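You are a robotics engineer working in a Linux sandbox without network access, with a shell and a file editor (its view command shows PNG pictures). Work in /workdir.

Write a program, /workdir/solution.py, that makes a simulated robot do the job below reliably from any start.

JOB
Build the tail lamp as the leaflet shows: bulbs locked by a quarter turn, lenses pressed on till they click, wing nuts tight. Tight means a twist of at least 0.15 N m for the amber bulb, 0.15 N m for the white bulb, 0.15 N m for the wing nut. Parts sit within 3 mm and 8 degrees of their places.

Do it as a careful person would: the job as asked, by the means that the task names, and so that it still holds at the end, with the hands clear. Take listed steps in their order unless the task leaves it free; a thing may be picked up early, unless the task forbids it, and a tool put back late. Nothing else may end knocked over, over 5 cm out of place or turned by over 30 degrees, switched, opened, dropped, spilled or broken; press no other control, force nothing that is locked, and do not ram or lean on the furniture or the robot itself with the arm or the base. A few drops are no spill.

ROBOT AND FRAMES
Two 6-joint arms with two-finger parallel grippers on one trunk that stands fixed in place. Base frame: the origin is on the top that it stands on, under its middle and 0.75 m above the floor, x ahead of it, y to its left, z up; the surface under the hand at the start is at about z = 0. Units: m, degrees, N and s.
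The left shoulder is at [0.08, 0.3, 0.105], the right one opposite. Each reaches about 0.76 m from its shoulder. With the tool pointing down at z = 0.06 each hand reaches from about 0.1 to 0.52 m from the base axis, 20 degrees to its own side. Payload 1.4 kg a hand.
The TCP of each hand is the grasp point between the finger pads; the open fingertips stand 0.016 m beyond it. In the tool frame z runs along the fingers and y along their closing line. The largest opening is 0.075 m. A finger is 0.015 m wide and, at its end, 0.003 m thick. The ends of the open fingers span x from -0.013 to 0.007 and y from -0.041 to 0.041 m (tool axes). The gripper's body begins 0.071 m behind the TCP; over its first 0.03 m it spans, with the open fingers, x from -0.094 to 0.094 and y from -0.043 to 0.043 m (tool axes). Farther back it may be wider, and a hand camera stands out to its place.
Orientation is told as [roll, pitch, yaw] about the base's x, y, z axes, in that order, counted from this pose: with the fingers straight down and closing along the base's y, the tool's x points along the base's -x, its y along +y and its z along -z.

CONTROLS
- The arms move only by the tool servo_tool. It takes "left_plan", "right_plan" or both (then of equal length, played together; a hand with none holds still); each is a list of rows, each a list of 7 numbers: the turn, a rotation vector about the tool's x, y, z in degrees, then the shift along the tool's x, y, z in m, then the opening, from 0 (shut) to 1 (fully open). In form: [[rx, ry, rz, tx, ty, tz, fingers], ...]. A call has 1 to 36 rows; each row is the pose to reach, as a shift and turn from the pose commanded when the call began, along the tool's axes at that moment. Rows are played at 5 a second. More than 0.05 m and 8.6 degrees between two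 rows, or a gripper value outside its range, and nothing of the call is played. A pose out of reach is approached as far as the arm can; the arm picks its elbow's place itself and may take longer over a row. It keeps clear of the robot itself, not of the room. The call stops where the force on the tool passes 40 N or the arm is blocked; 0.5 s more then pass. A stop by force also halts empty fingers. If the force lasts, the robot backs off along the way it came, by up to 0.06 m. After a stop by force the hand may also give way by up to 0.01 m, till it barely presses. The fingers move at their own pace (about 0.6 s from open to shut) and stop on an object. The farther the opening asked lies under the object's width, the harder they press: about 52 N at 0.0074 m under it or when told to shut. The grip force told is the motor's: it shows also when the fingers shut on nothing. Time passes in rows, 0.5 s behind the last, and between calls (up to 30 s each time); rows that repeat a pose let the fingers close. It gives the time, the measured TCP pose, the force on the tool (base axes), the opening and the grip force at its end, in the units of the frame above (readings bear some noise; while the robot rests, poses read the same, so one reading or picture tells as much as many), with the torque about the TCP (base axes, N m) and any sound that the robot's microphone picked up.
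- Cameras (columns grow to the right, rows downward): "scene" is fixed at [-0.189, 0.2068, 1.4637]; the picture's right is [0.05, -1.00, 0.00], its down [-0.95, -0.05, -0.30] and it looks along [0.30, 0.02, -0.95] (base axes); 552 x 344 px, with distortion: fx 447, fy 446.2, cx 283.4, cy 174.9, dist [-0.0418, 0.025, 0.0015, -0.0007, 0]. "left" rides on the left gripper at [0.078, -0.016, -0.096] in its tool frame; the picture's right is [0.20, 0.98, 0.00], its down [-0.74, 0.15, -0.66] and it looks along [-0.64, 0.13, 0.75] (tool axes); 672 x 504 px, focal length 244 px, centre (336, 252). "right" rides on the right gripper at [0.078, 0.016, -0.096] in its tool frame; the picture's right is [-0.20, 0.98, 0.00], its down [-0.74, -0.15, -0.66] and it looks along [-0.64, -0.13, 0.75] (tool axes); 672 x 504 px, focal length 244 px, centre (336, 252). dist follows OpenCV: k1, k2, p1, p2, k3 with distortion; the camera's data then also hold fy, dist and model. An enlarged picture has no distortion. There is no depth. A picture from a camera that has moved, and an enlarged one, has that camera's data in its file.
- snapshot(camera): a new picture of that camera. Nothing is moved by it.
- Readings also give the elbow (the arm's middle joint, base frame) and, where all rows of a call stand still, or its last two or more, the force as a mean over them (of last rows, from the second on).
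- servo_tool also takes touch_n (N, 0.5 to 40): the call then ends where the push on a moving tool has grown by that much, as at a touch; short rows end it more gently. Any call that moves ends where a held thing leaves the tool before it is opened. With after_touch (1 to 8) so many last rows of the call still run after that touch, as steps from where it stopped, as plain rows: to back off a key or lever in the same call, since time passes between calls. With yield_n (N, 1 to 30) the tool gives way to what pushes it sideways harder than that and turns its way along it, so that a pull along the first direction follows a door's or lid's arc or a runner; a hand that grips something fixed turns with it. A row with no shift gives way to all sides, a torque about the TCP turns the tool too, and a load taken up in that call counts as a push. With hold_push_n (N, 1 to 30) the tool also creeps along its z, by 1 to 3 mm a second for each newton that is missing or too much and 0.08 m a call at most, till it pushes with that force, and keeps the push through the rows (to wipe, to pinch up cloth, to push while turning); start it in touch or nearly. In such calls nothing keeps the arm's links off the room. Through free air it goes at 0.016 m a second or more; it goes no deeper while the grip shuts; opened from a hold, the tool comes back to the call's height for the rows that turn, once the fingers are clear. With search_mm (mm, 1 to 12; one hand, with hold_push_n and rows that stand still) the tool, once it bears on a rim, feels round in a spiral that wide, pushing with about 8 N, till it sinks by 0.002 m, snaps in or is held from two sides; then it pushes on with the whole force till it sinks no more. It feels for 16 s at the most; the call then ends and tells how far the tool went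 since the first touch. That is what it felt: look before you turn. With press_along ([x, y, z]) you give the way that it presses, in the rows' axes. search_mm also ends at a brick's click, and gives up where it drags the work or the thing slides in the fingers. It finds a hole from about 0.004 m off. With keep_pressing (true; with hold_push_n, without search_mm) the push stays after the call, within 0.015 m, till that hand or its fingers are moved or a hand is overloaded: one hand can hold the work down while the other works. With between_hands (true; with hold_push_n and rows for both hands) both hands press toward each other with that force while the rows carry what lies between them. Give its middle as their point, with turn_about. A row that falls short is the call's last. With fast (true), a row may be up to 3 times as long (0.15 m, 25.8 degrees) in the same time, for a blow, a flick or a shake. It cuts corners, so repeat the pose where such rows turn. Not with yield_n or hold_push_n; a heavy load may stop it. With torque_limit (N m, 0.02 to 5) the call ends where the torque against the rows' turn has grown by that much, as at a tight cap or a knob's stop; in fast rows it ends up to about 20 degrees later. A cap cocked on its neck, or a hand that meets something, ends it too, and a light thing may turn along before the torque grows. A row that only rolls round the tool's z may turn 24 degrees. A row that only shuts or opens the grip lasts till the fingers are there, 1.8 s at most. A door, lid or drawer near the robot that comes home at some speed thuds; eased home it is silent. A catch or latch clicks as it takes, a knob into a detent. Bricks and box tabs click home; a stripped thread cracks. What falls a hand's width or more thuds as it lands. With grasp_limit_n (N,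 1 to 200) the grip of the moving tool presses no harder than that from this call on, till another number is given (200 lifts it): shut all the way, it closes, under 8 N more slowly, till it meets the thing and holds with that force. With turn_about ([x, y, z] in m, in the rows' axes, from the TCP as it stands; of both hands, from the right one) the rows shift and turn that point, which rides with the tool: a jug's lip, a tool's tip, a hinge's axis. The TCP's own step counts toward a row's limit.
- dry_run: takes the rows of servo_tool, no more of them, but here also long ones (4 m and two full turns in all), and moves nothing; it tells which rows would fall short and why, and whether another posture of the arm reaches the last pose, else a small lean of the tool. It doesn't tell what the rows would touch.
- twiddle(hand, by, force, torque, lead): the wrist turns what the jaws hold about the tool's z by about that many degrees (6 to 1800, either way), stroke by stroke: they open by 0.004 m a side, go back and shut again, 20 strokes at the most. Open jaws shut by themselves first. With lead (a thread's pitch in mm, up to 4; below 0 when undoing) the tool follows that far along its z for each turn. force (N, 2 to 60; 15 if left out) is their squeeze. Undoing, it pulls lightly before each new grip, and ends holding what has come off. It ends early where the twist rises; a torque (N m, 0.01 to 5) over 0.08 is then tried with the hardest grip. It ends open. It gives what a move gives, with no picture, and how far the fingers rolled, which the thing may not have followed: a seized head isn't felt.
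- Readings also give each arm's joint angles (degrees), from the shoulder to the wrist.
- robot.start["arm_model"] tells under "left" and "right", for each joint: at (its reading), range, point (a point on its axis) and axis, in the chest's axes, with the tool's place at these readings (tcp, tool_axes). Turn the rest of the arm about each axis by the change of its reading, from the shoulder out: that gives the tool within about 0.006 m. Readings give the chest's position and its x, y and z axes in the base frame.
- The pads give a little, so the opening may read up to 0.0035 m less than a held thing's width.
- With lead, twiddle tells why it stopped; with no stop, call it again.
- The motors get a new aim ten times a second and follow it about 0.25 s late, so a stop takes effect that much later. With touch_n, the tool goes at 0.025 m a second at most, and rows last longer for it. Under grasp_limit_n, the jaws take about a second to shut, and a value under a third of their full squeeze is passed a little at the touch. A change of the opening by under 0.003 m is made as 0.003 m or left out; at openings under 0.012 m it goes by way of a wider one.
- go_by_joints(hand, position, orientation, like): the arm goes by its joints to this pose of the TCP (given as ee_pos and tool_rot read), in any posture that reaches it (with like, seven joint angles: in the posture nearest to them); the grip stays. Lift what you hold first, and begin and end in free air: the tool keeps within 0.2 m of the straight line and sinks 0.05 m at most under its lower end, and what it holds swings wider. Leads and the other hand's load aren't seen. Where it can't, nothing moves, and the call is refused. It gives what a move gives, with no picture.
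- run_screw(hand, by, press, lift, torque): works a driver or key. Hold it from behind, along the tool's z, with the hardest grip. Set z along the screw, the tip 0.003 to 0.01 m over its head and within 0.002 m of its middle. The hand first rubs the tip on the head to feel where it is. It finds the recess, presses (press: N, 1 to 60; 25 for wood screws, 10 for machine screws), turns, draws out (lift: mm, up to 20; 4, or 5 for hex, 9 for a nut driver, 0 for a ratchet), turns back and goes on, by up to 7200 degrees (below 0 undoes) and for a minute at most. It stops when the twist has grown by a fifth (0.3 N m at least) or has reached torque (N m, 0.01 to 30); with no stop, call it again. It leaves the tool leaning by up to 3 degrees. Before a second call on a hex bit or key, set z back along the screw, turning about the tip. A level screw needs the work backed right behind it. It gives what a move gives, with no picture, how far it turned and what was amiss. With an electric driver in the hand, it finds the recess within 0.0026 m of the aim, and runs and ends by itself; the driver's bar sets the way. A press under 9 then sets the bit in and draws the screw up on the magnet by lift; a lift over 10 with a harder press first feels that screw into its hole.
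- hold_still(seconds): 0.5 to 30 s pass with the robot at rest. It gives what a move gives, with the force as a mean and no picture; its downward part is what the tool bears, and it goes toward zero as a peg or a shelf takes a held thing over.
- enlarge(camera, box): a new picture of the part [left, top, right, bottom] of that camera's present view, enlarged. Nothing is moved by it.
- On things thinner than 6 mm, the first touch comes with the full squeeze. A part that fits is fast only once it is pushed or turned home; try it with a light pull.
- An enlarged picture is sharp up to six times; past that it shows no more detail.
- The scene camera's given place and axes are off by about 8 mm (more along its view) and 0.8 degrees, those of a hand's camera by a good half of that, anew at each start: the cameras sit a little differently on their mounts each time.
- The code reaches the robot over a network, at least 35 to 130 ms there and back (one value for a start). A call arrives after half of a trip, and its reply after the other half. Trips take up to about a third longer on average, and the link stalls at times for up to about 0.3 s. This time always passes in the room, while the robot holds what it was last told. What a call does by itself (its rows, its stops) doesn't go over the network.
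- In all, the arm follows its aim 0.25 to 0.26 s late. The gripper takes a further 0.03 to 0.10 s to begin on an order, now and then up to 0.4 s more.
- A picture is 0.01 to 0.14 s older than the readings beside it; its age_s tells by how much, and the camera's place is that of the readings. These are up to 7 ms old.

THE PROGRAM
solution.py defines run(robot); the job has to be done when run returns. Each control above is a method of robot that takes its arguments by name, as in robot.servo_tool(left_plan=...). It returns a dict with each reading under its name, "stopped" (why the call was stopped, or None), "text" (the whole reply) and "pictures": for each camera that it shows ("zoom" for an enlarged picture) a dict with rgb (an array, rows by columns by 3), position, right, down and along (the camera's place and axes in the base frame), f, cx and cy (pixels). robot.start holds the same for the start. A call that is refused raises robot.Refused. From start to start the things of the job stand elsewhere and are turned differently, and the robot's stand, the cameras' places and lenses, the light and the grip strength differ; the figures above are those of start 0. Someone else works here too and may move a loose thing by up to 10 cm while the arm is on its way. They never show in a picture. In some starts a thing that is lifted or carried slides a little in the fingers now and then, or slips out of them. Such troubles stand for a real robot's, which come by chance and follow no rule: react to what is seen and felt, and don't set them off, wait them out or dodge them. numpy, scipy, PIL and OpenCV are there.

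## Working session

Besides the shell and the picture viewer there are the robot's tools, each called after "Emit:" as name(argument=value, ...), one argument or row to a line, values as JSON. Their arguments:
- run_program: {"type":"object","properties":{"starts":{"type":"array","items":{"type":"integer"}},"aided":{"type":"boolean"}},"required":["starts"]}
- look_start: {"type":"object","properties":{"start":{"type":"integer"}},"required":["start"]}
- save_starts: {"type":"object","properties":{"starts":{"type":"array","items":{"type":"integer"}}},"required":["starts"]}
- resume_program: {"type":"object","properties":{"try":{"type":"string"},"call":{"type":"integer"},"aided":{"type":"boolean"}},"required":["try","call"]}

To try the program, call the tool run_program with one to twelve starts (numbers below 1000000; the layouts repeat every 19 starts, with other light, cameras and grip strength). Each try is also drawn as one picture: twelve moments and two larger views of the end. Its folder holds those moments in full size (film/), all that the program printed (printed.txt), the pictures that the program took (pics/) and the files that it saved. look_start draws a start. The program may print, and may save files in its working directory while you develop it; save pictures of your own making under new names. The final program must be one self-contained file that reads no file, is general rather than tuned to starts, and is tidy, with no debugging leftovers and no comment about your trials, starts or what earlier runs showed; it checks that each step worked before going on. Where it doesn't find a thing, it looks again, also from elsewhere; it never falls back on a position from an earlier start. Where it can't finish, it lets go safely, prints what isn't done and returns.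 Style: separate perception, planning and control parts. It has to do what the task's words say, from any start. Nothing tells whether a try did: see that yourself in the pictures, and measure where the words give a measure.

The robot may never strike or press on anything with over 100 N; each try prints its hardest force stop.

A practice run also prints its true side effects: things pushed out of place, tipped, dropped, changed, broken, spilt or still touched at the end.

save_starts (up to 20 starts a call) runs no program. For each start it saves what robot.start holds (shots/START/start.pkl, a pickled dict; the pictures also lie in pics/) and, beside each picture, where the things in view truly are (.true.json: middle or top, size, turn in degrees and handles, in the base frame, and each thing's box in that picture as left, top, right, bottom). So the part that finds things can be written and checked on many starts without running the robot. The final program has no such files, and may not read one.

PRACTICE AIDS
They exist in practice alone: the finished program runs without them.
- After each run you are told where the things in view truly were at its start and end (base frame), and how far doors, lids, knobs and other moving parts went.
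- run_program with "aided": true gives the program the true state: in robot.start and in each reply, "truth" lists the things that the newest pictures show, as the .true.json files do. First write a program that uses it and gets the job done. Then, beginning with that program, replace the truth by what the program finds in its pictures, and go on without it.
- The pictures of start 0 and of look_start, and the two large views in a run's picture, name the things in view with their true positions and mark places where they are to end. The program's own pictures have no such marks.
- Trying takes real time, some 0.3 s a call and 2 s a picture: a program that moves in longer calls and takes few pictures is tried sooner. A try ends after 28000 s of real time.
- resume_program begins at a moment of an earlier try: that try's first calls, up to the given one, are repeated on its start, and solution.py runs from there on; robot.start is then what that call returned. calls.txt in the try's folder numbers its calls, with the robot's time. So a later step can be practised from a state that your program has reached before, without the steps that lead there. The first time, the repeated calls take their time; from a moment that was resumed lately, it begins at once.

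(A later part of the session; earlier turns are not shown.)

```bash
cd /workdir && cat src/d_models.py
```

```text
# ======================================================================================
# Models of the gripper, the station and the parts
# ======================================================================================

FULL_OPENING = 0.075
FINGERTIP = 0.016
# Cuts through a finger, in mm: height over its tip, least and greatest x, inner and outer face from the pad.
FINGER_CUTS = MM * np.array([(0, -3.8, 3.7, 0.6, 2.0), (2, -6.5, 6.3, 0, 2.9), (20, -20, 6.5, 0, 6),
                             (44, -39, 7, 1, 13.5), (58, -65, 7, 1.5, 22), (71, -88, 8, 2, 30)])


def finger_solids(side):
    def cut(height, back, front, inner, outer):
        return [(x, side * y, FINGERTIP - height) for x in (back, front) for y in (inner, outer)]
    cuts = [cut(*row) for row in FINGER_CUTS]
    return [Solid(sum(cuts[:3], []), "finger")] + [Solid(a + b, "finger", False) for a, b in zip(cuts[2:], cuts[3:])]


FINGERS = {side: finger_solids(side) for side in (-1, 1)}
PALM = [Solid(slab(0.045, 0.056, -0.1, -0.064, -0.04), "finger", False)]


def gripper_scene(width):
    """The gripper's solids in the tool frame."""
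    return [(pose(EY * side * width / 2), solids) for side, solids in FINGERS.items()] + [(np.eye(4), PALM)]


def gripper_balls(width):
    """Balls that fill the gripper, in the tool frame; those far from the fingertips have room to spare."""
    rows = []
    for height in MM * np.array([1.5, 7, 14, 22, 31, 41, 52, 63]):
        back, front, _, outer = (np.interp(height, FINGER_CUTS[:, 0], FINGER_CUTS[:, k]) for k in range(1, 5))
        radius = outer / 2
        rows += [beads((back + radius, side * (width / 2 + radius), FINGERTIP - height),
                       (front - radius, side * (width / 2 + radius), FINGERTIP - height),
                       radius + height / 30, max(5 * MM, 1.6 * radius)) for side in (-1, 1)]
    rows += [beads((-0.078, y, -0.074), (-0.006, y, -0.074), 0.02, 0.025) for y in (-0.04, -0.014, 0.014, 0.04)]
    rows += [beads((-0.044, 0, -0.105), (-0.044, 0, -0.135), 0.038, 0.03),
             beads((0.0, 0, -0.12), (0.06, 0, -0.108), 0.018, 0.02),
             beads((0.086, -0.016, -0.105), (0.086, 0.016, -0.105), 0.024, 0.04)]
    return np.vstack(rows)


def guarded_balls(side, width):
    """The hand with the room round it that the robot keeps clear of its own body."""
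    outward = -1 if side == "left" else 1
    body = MM * np.array([(85, 18 * outward, -112, 39), (42, 10 * outward, -114, 33), (-45, 0, -172, 54), (-34, 0, -78, 68)])
    finger = MM * np.array([(0, 1, 3, 34), (-34, 5, -33, 38), (-77, 10, -64, 44), (-4, 15, -60, 39)]) + (0, width / 2, 0, 0)
    return np.vstack([body, finger, finger * (1, -1, 1, 1)])


# The world is the housing's frame: origin on the table under its middle, y toward the amber end, z up.
BOARD_TOP, FLOOR, WALL_TOP, SOCKET_TOP, STUD_TOP = 0.018, 0.032, 0.042, 0.046, 0.045
SOCKETS, STUDS = (0.062, 0.0, -0.062), (0.126, -0.126)
WALL_CUT = [(0.0035, FLOOR - MM), (0.0035, 0.04), (0.002, 0.0419), (0, 0.0419), (0, FLOOR - MM)]
CABLE_WAY = MM * np.array([(33, -70, 24), (48, -69, 19), (60, -80, 6), (70, -105, 3), (70, -135, 4)])
CABLE = [Solid(slab(0.008, 0.012, 0, 0.011, 0.07, -0.147), "white", False),
         *(Solid(rod(a, b, 0.0024), "dark", False) for a, b in zip(CABLE_WAY, CABLE_WAY[1:]))]
HOUSING = [
    *CABLE,
    Solid(bevelled(0.0477, 0.1498, 0, BOARD_TOP), "wood"),
    Solid(bevelled(0.0197, 0.1418, BOARD_TOP, FLOOR), "dark"),
    Solid(bevelled(0.0327, 0.0947, BOARD_TOP, FLOOR), "dark"),
    *(Solid([(side * (0.032 - inset), y, z) for inset, z in WALL_CUT for y in (-0.094, 0.094)], "dark")
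      for side in (-1, 1)),
    *(Solid([(x, side * (0.094 - inset), z) for inset, z in WALL_CUT for x in (-0.032, 0.032)], "dark")
      for side in (-1, 1)),
    *(Solid(lathe([(0.01, FLOOR), (0.01, SOCKET_TOP)], y=y), "brass") for y in SOCKETS),
    *(Rim(0.01, SOCKET_TOP, (0.7, 0), y) for y in SOCKETS), *(Rim(0.0079, 0.045, (-0.7, 0.7), y) for y in SOCKETS),
    *(Solid(lathe([(0.0029, FLOOR), (0.0029, 0.0437), (0.002, STUD_TOP)], y=y, sides=12), "brass") for y in STUDS),
]
HOUSING_BLOCKS = [
    block(0.048, 0.15, -0.02, BOARD_TOP), block(0.02, 0.142, 0, FLOOR), block(0.033, 0.095, 0, FLOOR),
    *(block(0.0015, 0.094, 0, WALL_TOP, x=x) for x in (-0.0305, 0.0305)),
    *(block(0.032, 0.0015, 0, WALL_TOP, y=y) for y in (-0.0925, 0.0925)),
    *(post(0.01, 0, SOCKET_TOP, y=y) for y in SOCKETS), *(post(0.003, 0, STUD_TOP, y=y) for y in STUDS),
    block(0.008, 0.012, 0, 0.011, 0.07, -0.147), *(beam(a, b, 0.003) for a, b in zip(CABLE_WAY, CABLE_WAY[1:])),
]
ROBOT_BLOCKS = [post(0.06, -0.02, 0.09), post(0.05, 0, 0.7, x=-0.01)]
FOOT_BLOCKS = [block(0.04, 0.102, -0.02, 0.012), post(0.04, 0, 0.07), post(0.062, 0.055, 0.15)]
# What the robot by itself keeps the guarded balls of a hand off.
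TRUNK_FENCE, FOOT_FENCE, SHOULDER_FENCE = post(0.035, -0.05, 0.04), block(0.016, 0.086, -0.05, 0.046), post(0.04, 0.075, 0.135)


def arm_blocks(arm, joints=None):
    T, points, _ = chain(arm.joints if joints is None else joints)
    points, tool = apply(arm.foot, points), arm.foot @ T
    return [beam(a, b, 0.05) for a, b in zip(points[1:4], points[2:5])] + [
        Block(tool @ pose((-0.005, 0, -0.09)), (0.11, 0.07, 0.11), 0.03)]


def tool_axes(yaw, lean=0.0):
    """Fingers down, turned by yaw, then leant about the closing line; a positive lean lowers the camera."""
    return rot(EZ * yaw) @ TOOL_DOWN @ rot(EY * -lean)


@dataclass
class Grasp:
    """The tool's pose in a part's frame, the width that it holds and the opening on the way there."""
    tool: np.ndarray
    width: float
    opening: float
    fitting: bool = True
    cost: float = 0.0


def pinch(at, depth, yaw, lean, width, opening, bank=0, rest=np.eye(4), **more):
    """A grasp whose pads meet at a point, with the fingertips so far beyond it.

    Angles are in degrees and count from the upright as the part lies in the given rest.
    """
    axes = rest[:3, :3].T @ tool_axes(yaw * DEG, lean * DEG) @ rot(EX * bank * DEG)
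    return Grasp(pose(at - axes @ (-depth / 6, 0, FINGERTIP - depth), axes), width, opening, **more)


@dataclass(eq=False)
class Kind:
    """A kind of thing. Its frame has the origin in the middle of its underside as it is fitted, z up.

    It is looked for in its rests, and may be put down in its stops. Only parts have grasps.
    A part that is screwed in also has grasps to turn it with, in the order of their lean.
    """
    name: str
    solids: list
    blocks: list
    folds: int
    balls: np.ndarray = None
    grasps: list = ()
    squeeze: float = 0.0
    rests: list = (np.eye(4),)
    stops: list = (np.eye(4),)
    standing_solids: list = None
    front: list = None
    turning_grasps: list = ()

    def __post_init__(self):
        points = np.vstack([solid.points for solid in self.solids])
        self.middle = (points.min(0) + points.max(0)) / 2
        self.reach = norm(points - self.middle).max()

    def looks(self, T):
        return self.standing_solids if self.standing_solids and tilt_of(T) < 45 * DEG else self.solids

    def period(self, T):
        """After what turn about the upright it looks the same again."""
        return 2 * np.pi if tilt_of(T) > 30 * DEG else 2 * np.pi / self.folds if self.folds else 0.0

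    def twins(self, T):
        """The poses in which the part looks the same as in T; no folds means that it is round."""
        if not self.folds and tilt_of(T) > 30 * DEG:
            across = unit(np.cross(EZ, T[:3, 2]))
            return np.array([pose(T[:3, 3], np.c_[np.cross(y, T[:3, 2]), y, T[:3, 2]]) for y in (across, -across)])
        count = self.folds or 24
        return np.array([T @ flat(0, 0, 2 * np.pi * k / count) for k in range(count)])

    @staticmethod
    def settled(T):
        """How a part comes to rest that is let go on the table: from a small tilt it rights itself."""
        return flat(*T[:2, 3], yaw_of(T)) if 10 * DEG < tilt_of(T) < 30 * DEG else T


def seal_kind():
    bars = [(0.0022, 0.087, x, 0) for x in (-0.026, 0.026)] + [(0.025, 0.0022, 0, y) for y in (-0.088, 0.088)]
    bars += [(0.027, 0.0073, 0, y) for y in (-0.031, 0.031)]
    rim = [(-0.026, -0.088, 0.0015), (0.026, -0.088, 0.0015), (0.026, 0.088, 0.0015), (-0.026, 0.088, 0.0015)]
    return Kind("seal", [Solid(slab(a, b, 0, 0.003, x, y), "rubber") for a, b, x, y in bars],
                [block(a, b, 0, 0.003, x, y) for a, b, x, y in bars], 2,
                np.vstack([beads(a, b, 0.002, 0.015) for a, b in zip(rim, rim[1:] + rim[:1])]),
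                [pinch((0, y, 0.0015), depth, 0, lean, 0.014, 0.026, cost=cost) for depth, cost in ((0.004, 0), (0.0005, 8))
                 for y in (-0.031, 0.031) for lean in (0, 10, 20, 30)], 30, [pose(EZ * 0.012), np.eye(4)])


def reflector_kind():
    ring = lathe([(0.016, 0.007)], sides=10)
    looks = [Solid(lathe([(0.023, 0), (0.023, 0.014)]), "steel", False), Rim(0.023, 0.014), Rim(0.0218, 0.014),
             Rim(0.0104, 0.003, (-0.69, 0.72)), Rim(0.023, 0, (1, 0))]
    return Kind("reflector", looks, [post(0.023, 0, 0.014)], 0, np.c_[ring, np.full(10, 0.007)],
                [pinch((0, 0, 0.0105), 0.0042 - abs(lean) / 3e4, 0, lean, 0.046, 0.062, fitting=abs(lean) < 20)
                 for lean in (0, 15, -15, 30, -30, 42)], 30)


def bulb_kind(colour):
    neck = MM * np.array([(7.3, 16), (8.3, 19.1)])
    globe = MM * np.array([(8.3, 19.1), (11.7, 25), (12.95, 31), (12.4, 37), (9.3, 42.5), (5.3, 45), (1, 46)])
    cap = MM * np.array([(6.6, 0.4), (7.4, 1.2), (7.4, 16)])
    glass = [Solid(lathe(neck), colour), Solid(lathe(globe), colour), Rim(0.0074, 0.016, (1, 0))]
    lying, centre = pose((-0.0227, 0, 0.0073), rot(EY * 80 * DEG)), EZ * 0.033
    grasps = [pinch(centre, 0.008, 0, lean, 0.026, 0.042, cost=float(-70 < lean < -15))
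              for lean in (0, 15, -15, 30, -30, 38, -38, 44, -44, 52, -52, 60, -60, 80, -80, 100, -100, 115, -115)]
    cramped = dict(rest=lying, fitting=False, cost=1.5)
    for lean in (0, 20, -20):
        grasps += [pinch(centre, 0.005, yaw, lean, 0.026, 0.035, bank, **cramped)
                   for yaw in (0, 30, 150, 180, 210, 330) for bank in (0, 18, -18)]
        grasps += [pinch(EZ * 0.023, 0.005, yaw, lean, 0.046, 0.056, **cramped) for yaw in (90, 270)]
        grasps += [pinch(EZ * 0.007, 0.005, 180, lean, 0.015, 0.024, **cramped)]
    return Kind(colour + " bulb", glass + [Solid(lathe(cap), "steel", False)],
                [post(0.0075, 0, 0.02), post(0.013, 0.023, 0.044)], 0,
                np.array([(*centre, 0.013), (0, 0, 0.018, 0.0075), (0, 0, 0.007, 0.007)]), grasps, 25,
                [lying, pose(EZ * 0.004)], [lying], glass + [Solid(lathe(cap), "steel")],
                turning_grasps=[pinch(centre, 0.008, 0, lean, 0.026, 0.04) for lean in range(-12, 25, 4)])


def lens_kind(colour):
    cap = np.vstack([slab(half, half, 0.046, top, corner=0.003)
                     for half, top in MM * np.array([(27.75, 48), (27.15, 49.9), (25.7, 50.7)])])
    walls = Solid(slab(0.02775, 0.02775, 0, 0.046, corner=0.003), "frosted" if colour == "white" else colour)
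    corners = np.array(list(itertools.product((-0.021, 0, 0.021), (-0.021, 0, 0.021), (0.008, 0.026, 0.044))))
    return Kind(colour + " lens", [walls, Solid(cap, colour)], [block(0.028, 0.028, 0, 0.052, corner=0.003)], 4,
                np.c_[corners, np.full(27, 0.008)],
                [pinch((0, 0, 0.038), 0.012, 0, lean, 0.056, FULL_OPENING, fitting=abs(lean) < 20)
                 for lean in (0, 15, -15, 30, -30, 45, -45, 55)], 45)


def guard_kind():
    bends = [(0.1035, 0.002), (0.098, 0.0076), (0.098, 0.055), (0.0922, 0.061)]
    line = bends + [(-y, z) for y, z in bends[::-1]]
    wires = [((x, *a), (x, *b)) for x in (-0.014, 0.014) for a, b in zip(line, line[1:])]
    wires += [((-0.014, y, 0.061), (0.014, y, 0.061)) for y in (-0.031, 0.031)]
    soles = [beads((-0.015, y, 0.0025), (0.015, y, 0.0025), 0.0025, 0.01) for y in (-0.136, -0.118, 0.118, 0.136)]
    grasps = [pinch((0, 0, 0.061), 0.0045, 0, lean, 0.066, FULL_OPENING) for lean in (0, 12)]
    grasps += [pinch((0, y, 0.061), 0.009, 90, lean, 0.032, 0.056, fitting=False, cost=abs(y) * 20)
               for y in (0, -0.045, 0.045, -0.075, 0.075) for lean in (0, 20, 40)]
    return Kind("guard", [Solid(slab(0.018, 0.02, 0, 0.003, y=y, corner=0.002), "yellow") for y in (-0.118, 0.118)]
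                + [Solid(rod(a, b, 0.002), "yellow") for a, b in wires],
                [block(0.018, 0.02, 0, 0.003, y=y) for y in (-0.118, 0.118)]
                + [block(0.0175, 0.1015, 0, 0.057, corner=0.003), block(0.0175, 0.097, 0, 0.064)],
                2, np.vstack(soles + [beads(a, b, 0.002, 0.016) for a, b in wires]), grasps, 45)


def nut_kind():
    wing = MM * np.array([(6, 1.7), (11, 4), (15.9, 10.9), (15.8, 15.7), (13, 17.6), (9.2, 16.6), (5, 9.8)])

    def wings(corners, faces):
        return [Solid([(side * x, y, z) for x, z in corners for y in faces], "steel") for side in (-1, 1)]

    lying = wings(wing, (0.0013, 0.0015)) + [Solid(lathe([(0.0065, 0), (0.0065, 0.0102)]), "steel")]
    standing = wings(wing[3:], (-0.0015, 0.0015)) + [Solid(lathe([(0.0065, 0.0099), (0.0065, 0.0102)]), "steel")]
    grasps = [pinch((0, 0, 0.007), 0.004, 0, lean, 0.013, 0.026) for lean in (0, 15, -15, 28, -28)]
    # On its side a nut may have one wing tip on the table, so there the fingertips go almost as low.
    depths = {0: 2.5, 20: 2.5, -20: 2.5, 54: 4.0, -54: 3.2, 60: 4.2, -60: 3.5, 75: 4.8, -75: 4.5, 90: 5.5, -90: 5.5,
              110: 4.1, -110: 4.6}
    grasps += [pinch((0, 0, 0.013), depth * MM, 90, lean, 0.032, 0.046, fitting=False) for lean, depth in depths.items()]
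    rests = [pose((0, 0.009, 0.0065), rot(EX * 90 * DEG)), np.eye(4)]
    return Kind("wing nut", lying, [post(0.0065, 0, 0.01), block(0.016, 0.0015, 0.004, 0.0176)], 2,
                np.array([(0, 0, 0.0055, 0.0055), (0.012, 0, 0.013, 0.004), (-0.012, 0, 0.013, 0.004)]), grasps, 25,
                rests, rests + [pose(EZ * 0.0025, rot(EX * 22 * DEG))], standing,
                turning_grasps=[pinch(EZ * 0.008, 0.003 - abs(lean) / 5e4, 0, lean, 0.013, 0.02) for lean in range(-8, 37, 4)])


def leaflet_kind():
    """A board that leans back on a stand; the origin is the middle of its lower edge."""
    lean = rot(EY * 27 * DEG)
    tent = [(x, y, z) for x, z in ((0, 0), (0, 0.004), (0.133, 0.265), (0.193, 0)) for y in (-0.21, 0.21)]
    blocks = [Block(pose(lean @ (0.028, 0, 0.149), lean), (0.03, 0.213, 0.151)), block(0.04, 0.213, 0, 0.2, 0.153)]
    front = [Solid([(x, y + side, z) for x, z in ((0, 0), (0, 0.004), (0.05, 0.102), (0.05, 0)) for side in (-0.07, 0.07)],
                   "paper") for y in (-0.14, 0, 0.14)]
    return Kind("leaflet", front + [Solid(tent, "paper", False)], blocks, 1, front=[Solid(tent[:6], "paper")])


def seal_rest_kind():
    pieces = [(0.031, 0.07, 0, 0.004, 0, 0)] + [(0.031, 0.004, 0, 0.012, 0, y) for y in (-0.0575, 0.0575)]
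    return Kind("seal rest", [Solid(slab(*piece), "wood") for piece in pieces], [block(*piece) for piece in pieces], 2)


LAMP = Kind("housing", HOUSING, HOUSING_BLOCKS, 2)
HOLDER = Kind("bulb holder", [Solid(bevelled(0.0783, 0.0185, 0, 0.0155), "wood")], [block(0.0785, 0.0185, 0, 0.0157)], 2)
LEAFLET, SEAL_REST = leaflet_kind(), seal_rest_kind()
SEAL, REFLECTOR, GUARD, NUT = seal_kind(), reflector_kind(), guard_kind(), nut_kind()
AMBER_BULB, WHITE_BULB = bulb_kind("amber"), bulb_kind("white")
AMBER_LENS, RED_LENS, WHITE_LENS = LENSES = lens_kind("amber"), lens_kind("red"), lens_kind("white")


@dataclass
class Seat:
    """Where a part belongs. The heights are those of its underside on the way in."""
    kind: Kind
    y: float
    approach: float  # clear over what is already there
    mouth: float  # where it can first catch on something
    rest: float  # set in
    home: float  # pressed or screwed down
    heading: float  # how exactly it has to be turned on the way in
    release: float  # the opening that lets go of it there
    pushes: tuple = (3, 6, 10)  # the forces that are tried to get it in

    def goals(self):
        """The poses in which the part can be let go there; a nut may face any way."""
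        yaws = np.arange(0, np.pi - DEG, 15 * DEG) if self.kind is NUT else [0.0]
        return [flat(0, self.y, yaw, self.rest + 2 * MM) for yaw in yaws]

    def holds(self, T, height):
        """Whether a part in this pose sits here, no more than so high over its home."""
        middle = apply(T, self.kind.middle) - self.kind.middle - (0, self.y, self.home)
        return norm(middle[:2]) < 3 * MM and middle[2] < height and tilt_of(T) < min(8 * DEG, 0.004 / self.kind.reach)


SEATS = [
    Seat(SEAL, 0.0, 0.056, 0.041, 0.0345, FLOOR, 0.4 * DEG, 0.022, (3, 6, 10, 16, 22, 28)),
    *(Seat(REFLECTOR, y, 0.062, SOCKET_TOP, FLOOR, FLOOR, 5 * DEG, 0.052) for y in SOCKETS),
    *(Seat(kind, y, 0.062, SOCKET_TOP, 0.0355, 0.0345, 5 * DEG, 0.04)
      for kind, y in zip((AMBER_BULB, WHITE_BULB, WHITE_BULB), SOCKETS)),
    *(Seat(kind, y, 0.092, 0.046, 0.038, 0.035, 0.7 * DEG, 0.066) for kind, y in zip(LENSES, SOCKETS)),
    Seat(GUARD, 0.0, 0.08, STUD_TOP, FLOOR, FLOOR, 0.2 * DEG, FULL_OPENING),
    *(Seat(NUT, y, 0.068, STUD_TOP, 0.041, 0.035, 3 * DEG, 0.021) for y in STUDS),
]


@dataclass(eq=False)
class Thing:
    """Something on the bench. A part is fitted once it is left in its seat, and fast once it is locked there."""
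    kind: Kind
    pose: np.ndarray
    fitted: bool = False
    fast: bool = False

    @property
    def middle(self):
        return apply(self.pose, self.kind.middle)

    def gap_to(self, blocks, shift=(0, 0, 0)):
        centres = apply(self.pose, self.kind.balls[:, :3]) + shift
        return min((piece.distance(centres) - self.kind.balls[:, 3]).min() for piece in blocks)


@dataclass
class Load:
    """A part in the fingers: where it was taken, and its pose in the tool's frame as gripped and as last seen."""
    part: Thing
    grasp: Grasp
    origin: np.ndarray
    gripped: np.ndarray
    pose: np.ndarray
    width: float


class Bench:
    """What is known to stand on the table, and what else has to be kept clear of."""

    def __init__(self):
        self.housing = Thing(LAMP, np.eye(4))
        self.things = [self.housing]
        self.top, self.clutter = None, []

    def changed(self, without, *added):
        bench = copy.copy(self)
        bench.things = [thing for thing in self.things if thing is not without] + list(added)
        return bench

    def loose(self, kind=None):
        return [thing for thing in self.things if thing.kind.grasps and not thing.fitted and kind in (None, thing.kind)]

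    def part_in(self, seat):
        return next((thing for thing in self.things if thing.fitted and thing.kind is seat.kind
                     and abs(thing.pose[1, 3] - seat.y) < 0.01), None)

    def scene(self, *without):
        return [(thing.pose, thing.kind.looks(thing.pose)) for thing in self.things if thing not in without]

    def blocks(self, *without):
        return self.clutter + [piece.placed(thing.pose) for thing in self.things if thing not in without
                               for piece in thing.kind.blocks]
```

```bash
cd /workdir && cat src/k_paths.py src/l_routes.py
```

```text
# ======================================================================================
# Planning: keeping clear
# ======================================================================================

def perch(swing, radius, height, lean=0.0, roll=0.0):
    """Joint angles for the wrist standing over a place in the arm's own plane."""
    q = solve_chain(pose((radius, 0, height), tool_axes(0, lean)))
    q[0], q[5] = swing, roll
    return q


class Blocked(Trouble):
    """There is no free way, and nothing has moved."""


class Space:
    """The room that one arm has, with its present opening and load, among a list of blocks."""

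    TRAVEL_GAP, OWN_GAP = 0.014, 0.01

    def __init__(self, arm, blocks, width, load=None):
        self.arm, self.foot, self.blocks = arm, arm.foot, blocks
        self.balls = gripper_balls(width) if load is None else np.vstack([gripper_balls(width), load])
        self.guarded = guarded_balls(arm.side, width)
        trunk, across = pose(-arm.calibration.feet[arm.side]), pose(arm.calibration.feet[arm.side] * (0, -2, 0))
        self.fences = [FOOT_FENCE, TRUNK_FENCE.placed(trunk), FOOT_FENCE.placed(across), SHOULDER_FENCE.placed(across)]
        self.offset = arm.calibration.of(arm.side, Calibration.OFFSET)
        self.centres = np.array([piece.pose[:3, 3] for piece in blocks])
        self.extents = np.array([np.abs(piece.pose[:3, :3]) @ piece.half for piece in blocks])

    def room(self, q):
        """How far the joints are from their ends and the elbow from being straight."""
        return np.minimum(joint_room(q - self.offset), np.nan_to_num(q[..., 2] - 22 * DEG, nan=-1))

    @staticmethod
    def ride(balls, q):
        """The centres of balls that ride with the tool, their distances from the upper arm's axis, and the joints."""
        T, points, axes = chain(q)
        centres = balls[:, :3] @ T[:, :3, :3].transpose(0, 2, 1) + T[:, None, :3, 3]
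        upper, spokes = (points[:, 2] - points[:, 1])[:, None], centres - points[:, 1:2]
        along = np.clip((spokes * upper).sum(-1) / UPPER_ARM[2] ** 2, 0, 1)
        return centres, norm(spokes - along[..., None] * upper), points, axes

    def leeway(self, q):
        """How far the hand is from where the robot would stop it short of its own body."""
        centres, from_upper, points, _ = self.ride(self.guarded, q - self.offset)
        distances = [*(fence.distance(centres) for fence in self.fences), from_upper - 0.019,
                     norm(centres - points[:, 1:2] * (0.55, 0.55, 1)) - 0.032]
        return (np.min(distances, 0) - self.guarded[:, 3]).min(1)

    def body(self, q):
        """The centres and radii of balls that fill the hand and forearm, and how far the hand is from the upper arm."""
        hand, from_upper, points, axes = self.ride(self.balls, q)
        shares = np.array([0, 0.25, 0.5, 0.75, 1.0])[:, None]
        links = np.concatenate([points[:, 2:3] + shares * (points[:, 3:4] - points[:, 2:3]), points[:, 4:5],
                                points[:, 4:5] + 0.045 * axes[:, 4:5]], 1)
        return (apply(self.foot, np.concatenate([hand, links], 1)), np.r_[self.balls[:, 3], [0.045] * 7],
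                (from_upper - self.balls[:, 3]).min(1) - 0.042)

    def gaps(self, q, enough=0.04):
        """The least distance to anything for each row of joint angles, up to what is enough."""
        centres, radii, from_upper = self.body(q)
        gap = np.min([(centres[..., 2] - radii).min(1), from_upper, self.leeway(q) - self.OWN_GAP,
                      np.full(len(q), enough)], 0)
        low, high = (centres - radii[:, None]).min(1), (centres + radii[:, None]).max(1)
        for piece, centre, extent in zip(self.blocks, self.centres, self.extents):
            near = np.flatnonzero(np.maximum(low - centre - extent, centre - extent - high).max(1) < gap)
            if len(near):
                gap[near] = np.minimum(gap[near], (piece.distance(centres[near]) - radii).min(1))
        return gap

    def passable(self, a, b, ends, margin):
        """Whether the straight joint move is free; near an end of the journey less room is asked."""
        count = int(np.abs((b - a) * (0.55, 0.5, 0.4, 0.3, 0.22, 0.15)).sum() / 0.012) + 2
        q = np.linspace(a, b, count)
        asked = np.full(count, margin)
        for end, gap in ends:
            asked = np.minimum(asked, gap - 1.5 * MM + 2 * margin * np.abs(q - end).max(1))
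        return (self.gaps(q, margin + MM) >= asked).all()

    def perches(self, start, goal, random):
        """Joint angles over both ends of a journey and scattered along it."""
        nodes = [solve_chain(shifted(chain(q)[0], rot(EZ * q[0]) @ (aside, 0, 1) * rise))
                 for q in (start, goal) for rise in (0.02, 0.05, 0.08) for aside in (0, 0.7, -0.7)]
        for _ in range(90):
            between = start + (goal - start) * np.clip(random.uniform(-0.3, 1.3), 0, 1)
            lean = max(0, random.uniform(-0.6, 0.9))
            nodes.append(perch(between[0] + random.normal(0, 0.15), random.uniform(0.15, 0.4) + 0.1 * lean,
                               random.uniform(0.13, 0.18) + 0.14 * lean, lean, between[5] * random.choice([1, 1, 0])))
        nodes = np.array(nodes)
        return nodes[self.room(nodes) > 2 * DEG]

    def shortest(self, nodes, ends, margin):
        """The nodes to pass from the first to the second, by a lazy search; None if there is no way."""
        cost = norm((nodes[:, None] - nodes) * (1, 1, 1, 0.6, 0.5, 0.4)) + 0.1
        queue, came_from, checks = [(0.0, 0.0, 0, 0)], {}, 0
        while queue and checks < 500:
            _, spent, node, before = heapq.heappop(queue)
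            if node in came_from:
                continue
            checks += 1
            if node and not self.passable(nodes[before], nodes[node], ends, margin):
                continue
            came_from[node] = before
            if node == 1:
                way = [1]
                while came_from[way[-1]]:
                    way.append(came_from[way[-1]])
                return list(nodes[way[::-1]])
            for other in range(1, len(nodes)):
                if other not in came_from:
                    total = spent + cost[node, other]
                    heapq.heappush(queue, (total + 1.5 * cost[other, 1], total, other, node))
        return None

    def path(self, start, goal):
        """Joint angles to pass on a free way; a narrow one is taken only where no wide one is found."""
        ends, random = list(zip((start, goal), self.gaps(np.array([start, goal])))), np.random.default_rng(1)
        for margin in self.TRAVEL_GAP * np.array([1, 1, 0.6, 0.3]):
            if self.passable(start, goal, ends, margin):
                return [goal]
            nodes = self.perches(start, goal, random)
            way = self.shortest(np.vstack([start, goal, nodes[self.gaps(nodes) > margin]]), ends, margin)
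            if way:
                return way
        raise Blocked("no free way was found")


# ======================================================================================
# Planning: grasps, and stops on the way where one grasp will not do
# ======================================================================================

@dataclass
class Hop:
    """One carry: an arm takes a part with a grasp and brings it to a pose, which may be its seat."""
    part: Thing
    arm: object
    grasp: Grasp
    source: np.ndarray
    target: np.ndarray
    final: bool
    cost: float

    @property
    def start(self):
        return self.source @ self.grasp.tool


@dataclass
class Shove:
    """The shut fingers push a part along the table, from where no hand can take it."""
    part: Thing
    arm: object
    start: np.ndarray
    way: np.ndarray
    cost: float


class Planner:
    HOVER, LIFT = 0.035, 0.017
    STEP, TILT = 7.5 * DEG, 9 * DEG
    HOP_COST = 6.0

    def __init__(self, bench, calibration, arms):
        self.bench, self.calibration, self.arms = bench, calibration, arms

    def supposing(self, without, *added):
        return Planner(self.bench.changed(without, *added), self.calibration, self.arms)

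    def other(self, arm):
        return self.arms[SIDES[1 - SIDES.index(arm.side)]]

    def blocks(self, *without):
        return self.bench.blocks(*without) + self.calibration.fixed_blocks()

    def space(self, arm, *without, alone=False):
        """The room of an arm as it is now; alone leaves out the other arm."""
        load = arm.load
        balls = load and np.c_[apply(load.pose, load.part.kind.balls[:, :3]), load.part.kind.balls[:, 3]]
        blocks = self.blocks(load and load.part, *without) + ([] if alone else arm_blocks(self.other(arm)))
        return Space(arm, blocks, max(arm.width, arm.opening), balls)

    @staticmethod
    def posture_costs(space, tools, rise=HOVER, least=0.5 * MM):
        """What speaks against standing at each tool pose and coming down to it; infinite where it cannot be."""
        raised = tools + pose(EZ * rise) - np.eye(4)
        low, high = space.arm.joints_for(tools), space.arm.joints_for(raised)
        room = np.minimum(space.room(low), space.room(high))
        costs = np.full(len(tools), np.inf)
        able = np.flatnonzero((room > 2.5 * DEG) & (tools[:, 2, 2] < -0.5))
        gap = np.full(len(tools), -1.0)
        if len(able):
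            gap[able] = space.gaps(low[able], 0.006)
            able = able[gap[able] > least]
        if len(able):
            able = able[space.gaps((low[able] + high[able]) / 2, 0.006) > least]
            costs[able] = (2.5 * (1 + tools[able, 2, 2]) + np.exp(-room[able] / (6 * DEG))
                           + np.exp(-gap[able] / 0.002) + 0.1 * low[able, 5] ** 2)
        return costs

    def grasp_table(self, part, placings, seat=None):
        """For each placing of a part, each arm and each grasp: the cost, and the twin pose that has it."""
        kind, blocks, arms = part.kind, self.blocks(part), list(self.arms.values())
        twins = [kind.twins(T) for T in placings]
        everyone = np.vstack(twins)
        costs = np.full((len(everyone), len(arms), len(kind.grasps)), np.inf)
        for (side, arm), (index, grasp) in itertools.product(enumerate(arms), enumerate(kind.grasps)):
            if seat is None or grasp.fitting:
                opening, rise = (seat.release, seat.approach - seat.rest) if seat else (grasp.opening, self.HOVER)
                space = Space(arm, blocks, opening)
                costs[:, side, index] = self.posture_costs(space, everyone @ grasp.tool, rise) + grasp.cost / 2
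        split = np.split(costs, np.cumsum([len(some) for some in twins])[:-1])
        return np.array([some.min(0) for some in split]), np.array([t[some.argmin(0)] for t, some in zip(twins, split)])

    def can_take(self, part):
        return np.isfinite(self.grasp_table(part, [part.pose])[0]).any()

    def free_spots(self, part, count):
        """Places on the table, between the arms and well clear of all else."""
        base = self.calibration.base
        spots = apply(base, [(x, y, 0.01) for x in np.arange(0.12, 0.46, 0.02) for y in np.arange(-0.5, 0.51, 0.02)])
        clear = np.min([piece.distance(spots) for piece in self.blocks(part)], 0) - min(part.kind.reach, 0.05)
        ranges = np.array([norm(spots - self.calibration.foot(side)[:3, 3]) for side in SIDES])
        merit = (np.minimum(clear, 0.05) - 0.15 * np.abs(ranges - 0.33).max(0) - 0.05 * norm(spots)
                 - 10 * (clear < 0.018))
        chosen = []
        while len(chosen) < count and merit.max() > -5:
            chosen.append(spots[merit.argmax()])
            merit[norm(spots - chosen[-1]) < 0.065] = -10
        return chosen

    def stops(self, part):
        """Ever longer lists of poses in which the part can be put down on the way."""
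        kind, blocks = part.kind, self.blocks(part) + [block(0.065, 0.165, 0, 0.1)]
        for count in (5, 14, 40):
            found = [flat(*spot[:2], yaw) @ rest for spot in self.free_spots(part, count) for rest in kind.stops
                     for yaw in np.arange(0, max(kind.period(rest) - DEG, DEG), 30 * DEG)]
            found = [T for T in found if Thing(kind, T).gap_to(blocks) > 0.012]
            if found:
                yield found

    def route(self, part, seat=None, failed=()):
        """The first hop of the cheapest way of a part to a seat, or else to any free place; None if there is none.

        An arm and a grasp cost more at the places where they have failed.
        """
        kind, arms = part.kind, list(self.arms.values())

        def cheapest(costs, targets, final):
            placing, side, index = np.unravel_index(costs.argmin(), costs.shape)
            return Hop(part, arms[side], kind.grasps[index], sources[side, index], targets[placing, side, index],
                       final, costs.min())

        def table(placings, at_seat=None):
            costs, poses = self.grasp_table(part, placings, at_seat)
            for hop in (move for move in failed if isinstance(move, Hop) and move.part.kind is kind):
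                near = norm(np.array(placings)[:, None, :3, 3] - [hop.source[:3, 3], hop.target[:3, 3]]).min(1) < 0.04
                costs[near, arms.index(hop.arm)] += [2.5 if grasp is hop.grasp else 1.0 for grasp in kind.grasps]
            return costs, poses

        (take,), (sources,) = table([part.pose])
        if not np.isfinite(take).any():
            return None
        if seat:
            fit, goals = table(seat.goals(), seat)
            if np.isfinite(take + fit).any():
                return cheapest(take + fit, goals, True)
        for stops in self.stops(part):
            put, poses = table(stops)
            get = table([kind.settled(T) for T in stops])[0] if len(kind.stops) > 1 else put
            onward = (get + fit.min(0)).min((1, 2)) if seat else np.zeros(len(stops))
            onward = np.minimum(onward, self.HOP_COST + (get + (put + onward[:, None, None]).min(0)).min((1, 2)))
            total = take + put + onward[:, None, None] + self.HOP_COST
            if np.isfinite(total).any():
                return cheapest(total, poses, False)
        return None

    def shove(self, part):
        """The best push that brings a part into the open; None if there is none."""
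        kind, blocks, options = part.kind, self.blocks(part), []
        tilts = [np.eye(3)] + [rot(rot(EZ * k * 60 * DEG) @ EX * tilt * DEG) for k in range(6) for tilt in (15, 30)]
        axes = [tilt @ tool_axes(yaw) for tilt in tilts for yaw in np.arange(12) * 30 * DEG]
        spots = apply(part.pose, kind.balls[:, :3]) - part.middle
        for heading in np.arange(24) * 15 * DEG:
            along = rot(EZ * heading) @ EX
            if min(part.gap_to(blocks, along * run) for run in (0.01, 0.03, 0.05, 0.07)) < min(part.gap_to(blocks) - MM, 0.004):
                continue
            tip = part.middle * (1, 1, 0) - along * ((kind.balls[:, 3] - spots @ along).max() + 0.012) + EZ * 0.004
            starts = np.array([pose(tip - R[:, 2] * FINGERTIP, R) for R in axes])
            moved = Thing(kind, shifted(part.pose, along * 0.05))
            outcome = 4 * (not self.supposing(part, moved).can_take(moved)) - 50 * min(moved.gap_to(blocks), 0.04)
            for arm in self.arms.values():
                costs = self.posture_costs(Space(arm, self.blocks(), 0.0), starts) + outcome
                for run in (0.03, 0.06):
                    costs += self.posture_costs(Space(arm, blocks, 0.0), starts + pose(along * run) - np.eye(4)) / 2
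                options.append(Shove(part, arm, starts[costs.argmin()], along * 0.06, costs.min()))
        return min((shove for shove in options if shove.cost < np.inf), key=lambda shove: shove.cost, default=None)

    def hindrances(self, seat, parts):
        """Loose things that lie over the housing, or that no hand could take once the seat is filled."""
        later = self.supposing(None, Thing(seat.kind, flat(0, seat.y, 0, seat.home), True))
        return [other for other in self.bench.loose() if other not in parts
                and (other.gap_to([block(0.032, 0.14, FLOOR, 0.2)]) < 0 or not later.can_take(other))]

    def moves(self, seat, done, failed):
        """What might be done next for a seat, the best first; None for what cannot be done."""
        parts, moved = self.bench.loose(seat.kind), [move.part for move in done]
        for other in self.hindrances(seat, parts):
            if other not in moved:
                yield self.route(other, None, failed)
        yield min(filter(None, (self.route(part, seat, failed) for part in parts)), key=lambda hop: hop.cost, default=None)
        for part, other in itertools.product(parts, self.bench.loose()):
            near = min(norm(other.middle - part.middle), norm(other.middle - EY * seat.y)) < other.kind.reach + 0.11
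            if near and other is not part and other not in moved and self.supposing(other).route(part, seat):
                yield self.route(other, None, failed)
        for part in parts:
            yield self.shove(part)

    def next_move(self, seat, done, failed):
        return next(filter(None, self.moves(seat, done, failed)), None)

    def stop_for(self, arm):
        """Where an arm can put down what it holds."""
        load = arm.load
        for stops in itertools.chain(self.stops(load.part), [[load.origin]]):
            twins = np.vstack([load.part.kind.twins(T) for T in stops])
            costs = self.posture_costs(Space(arm, self.blocks(load.part), load.grasp.opening), twins @ load.grasp.tool)
            if np.isfinite(costs).any():
                return twins[costs.argmin()]
        raise Trouble(f"there is no room to put down the {load.part.kind.name}")

    def stance(self, tools, opening, *without):
        """The arm and the one of these tool poses that suit each other best."""
        arms = list(self.arms.values())
        costs = np.array([self.posture_costs(Space(arm, self.blocks(*without), opening), np.array(tools), self.LIFT)
                          for arm in arms])
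        if not np.isfinite(costs).any():
            raise Trouble("no hand can get there")
        side, index = np.unravel_index(costs.argmin(), costs.shape)
        return arms[side], tools[index]

    def stroke(self, part, wanted):
        """The arm that turns a standing part farthest clockwise, and the tool's poses along that turn.

        The tool tilts away from the housing's middle, and may lean over from one turning grasp to the next.
        """
        grasps, blocks, count, options = part.kind.turning_grasps, self.blocks(part), round(2 * np.pi / self.STEP), []
        tilt = np.r_[-self.TILT * part.pose[1, 3] / STUDS[0], np.zeros(5)]
        tools = np.array([[nudged(part.pose @ flat(0, 0, -k * self.STEP) @ grasp.tool @ pose(EZ * 0.012), tilt)
                           @ pose(EZ * -0.012) for k in range(count)] for grasp in grasps])
        leaning = np.abs(np.arange(len(grasps))[:, None] - np.arange(len(grasps)))
        leaning = np.where(leaning > 1, np.inf, leaning)
        for arm in self.arms.values():
            shut, opened = (np.array([self.posture_costs(Space(arm, blocks, width), row, rise) for row in tools])
                            for width, rise in ((grasps[0].width, 0.0), (grasps[0].opening, self.LIFT)))
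            for first in range(0, count, count // (part.kind.folds or count)):
                spent, ways = opened[:, first], [[tool] for tool in tools[:, first]]
                for steps in range(1, round(wanted / self.STEP) + 1):
                    at, before = (first + steps) % count, (spent + leaning).argmin(1)
                    spent = (spent + leaning).min(1) + shut[:, at] / 4
                    if not np.isfinite(spent).any():
                        break
                    ways = [ways[index] + [tool] for index, tool in zip(before, tools[:, at])]
                    total = spent + opened[:, at]
                    options.append((total.min() - 3 * steps, arm, ways[total.argmin()]))
        cost, arm, way = min(options, key=lambda option: option[0], default=(np.inf, None, None))
        if not np.isfinite(cost):
            raise Trouble(f"no hand can turn the {part.kind.name}")
        return arm, np.array(way)

    def outlooks(self, arm, point, distances=(0.08, 0.11, 0.15, 0.2), leans=(0, -0.25, 0.3, 0.6), like=None):
        """Joint angles from which the arm's camera sees a point beyond its fingertips, best first."""
        axes = [(tool_axes(yaw, lean), lean) for yaw in np.arange(24) * 15 * DEG for lean in leans]
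        tools = np.array([pose(point - distance * R[:, 2], R) for distance in distances for R, _ in axes])
        costs = np.array([1.5 * max(lean, 0) + 4 * distance for distance in distances for _, lean in axes])
        space, q = self.space(arm, alone=True), arm.joints_for(tools)
        able = np.flatnonzero(space.room(q) > 4 * DEG)
        if len(able):
            able = able[space.gaps(q[able]) > Space.TRAVEL_GAP]
        roll = q[able, 5] - (0 if like is None else like[5])
        return q[able[np.argsort(costs[able] + 0.3 * np.abs(roll))]]

    def varied_outlooks(self, arm, point, count):
        """A few outlooks on a point that differ as much as can be."""
        q, chosen = self.outlooks(arm, point, (0.11, 0.14, 0.2), (0, 0.35, 0.7)), [0]
        while len(chosen) < min(count, len(q)):
            chosen.append(norm((q[:, None] - q[chosen]) * (1, 1, 1, 1, 1, 0.5)).min(1).argmax())
        return sorted(q[chosen], key=lambda joints: joints[5]) if len(q) else []

    def elbow_room(self, arm, joints, other_joints):
        """How far an arm stays from the other one when they have these joint angles."""
        centres, radii, _ = self.space(arm).body(joints[None])
        return min((piece.distance(centres) - radii).min() for piece in arm_blocks(self.other(arm), other_joints))

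    def parking(self, arm, other_goal):
        """Joint angles with the hand drawn in and turned away, that leave the other arm room at its goal."""
        outward = 1 if arm.side == "left" else -1
        q = np.array([perch(outward * swing * DEG, radius, 0.16) for swing in (60, 80, 40, 100, 120, 20)
                      for radius in (0.17, 0.14, 0.24, 0.3)])
        left_over = [self.elbow_room(self.other(arm), other_goal, joints) for joints in q]
        return q[np.minimum(self.space(arm, alone=True).gaps(q, 0.04), left_over).argmax()]
```

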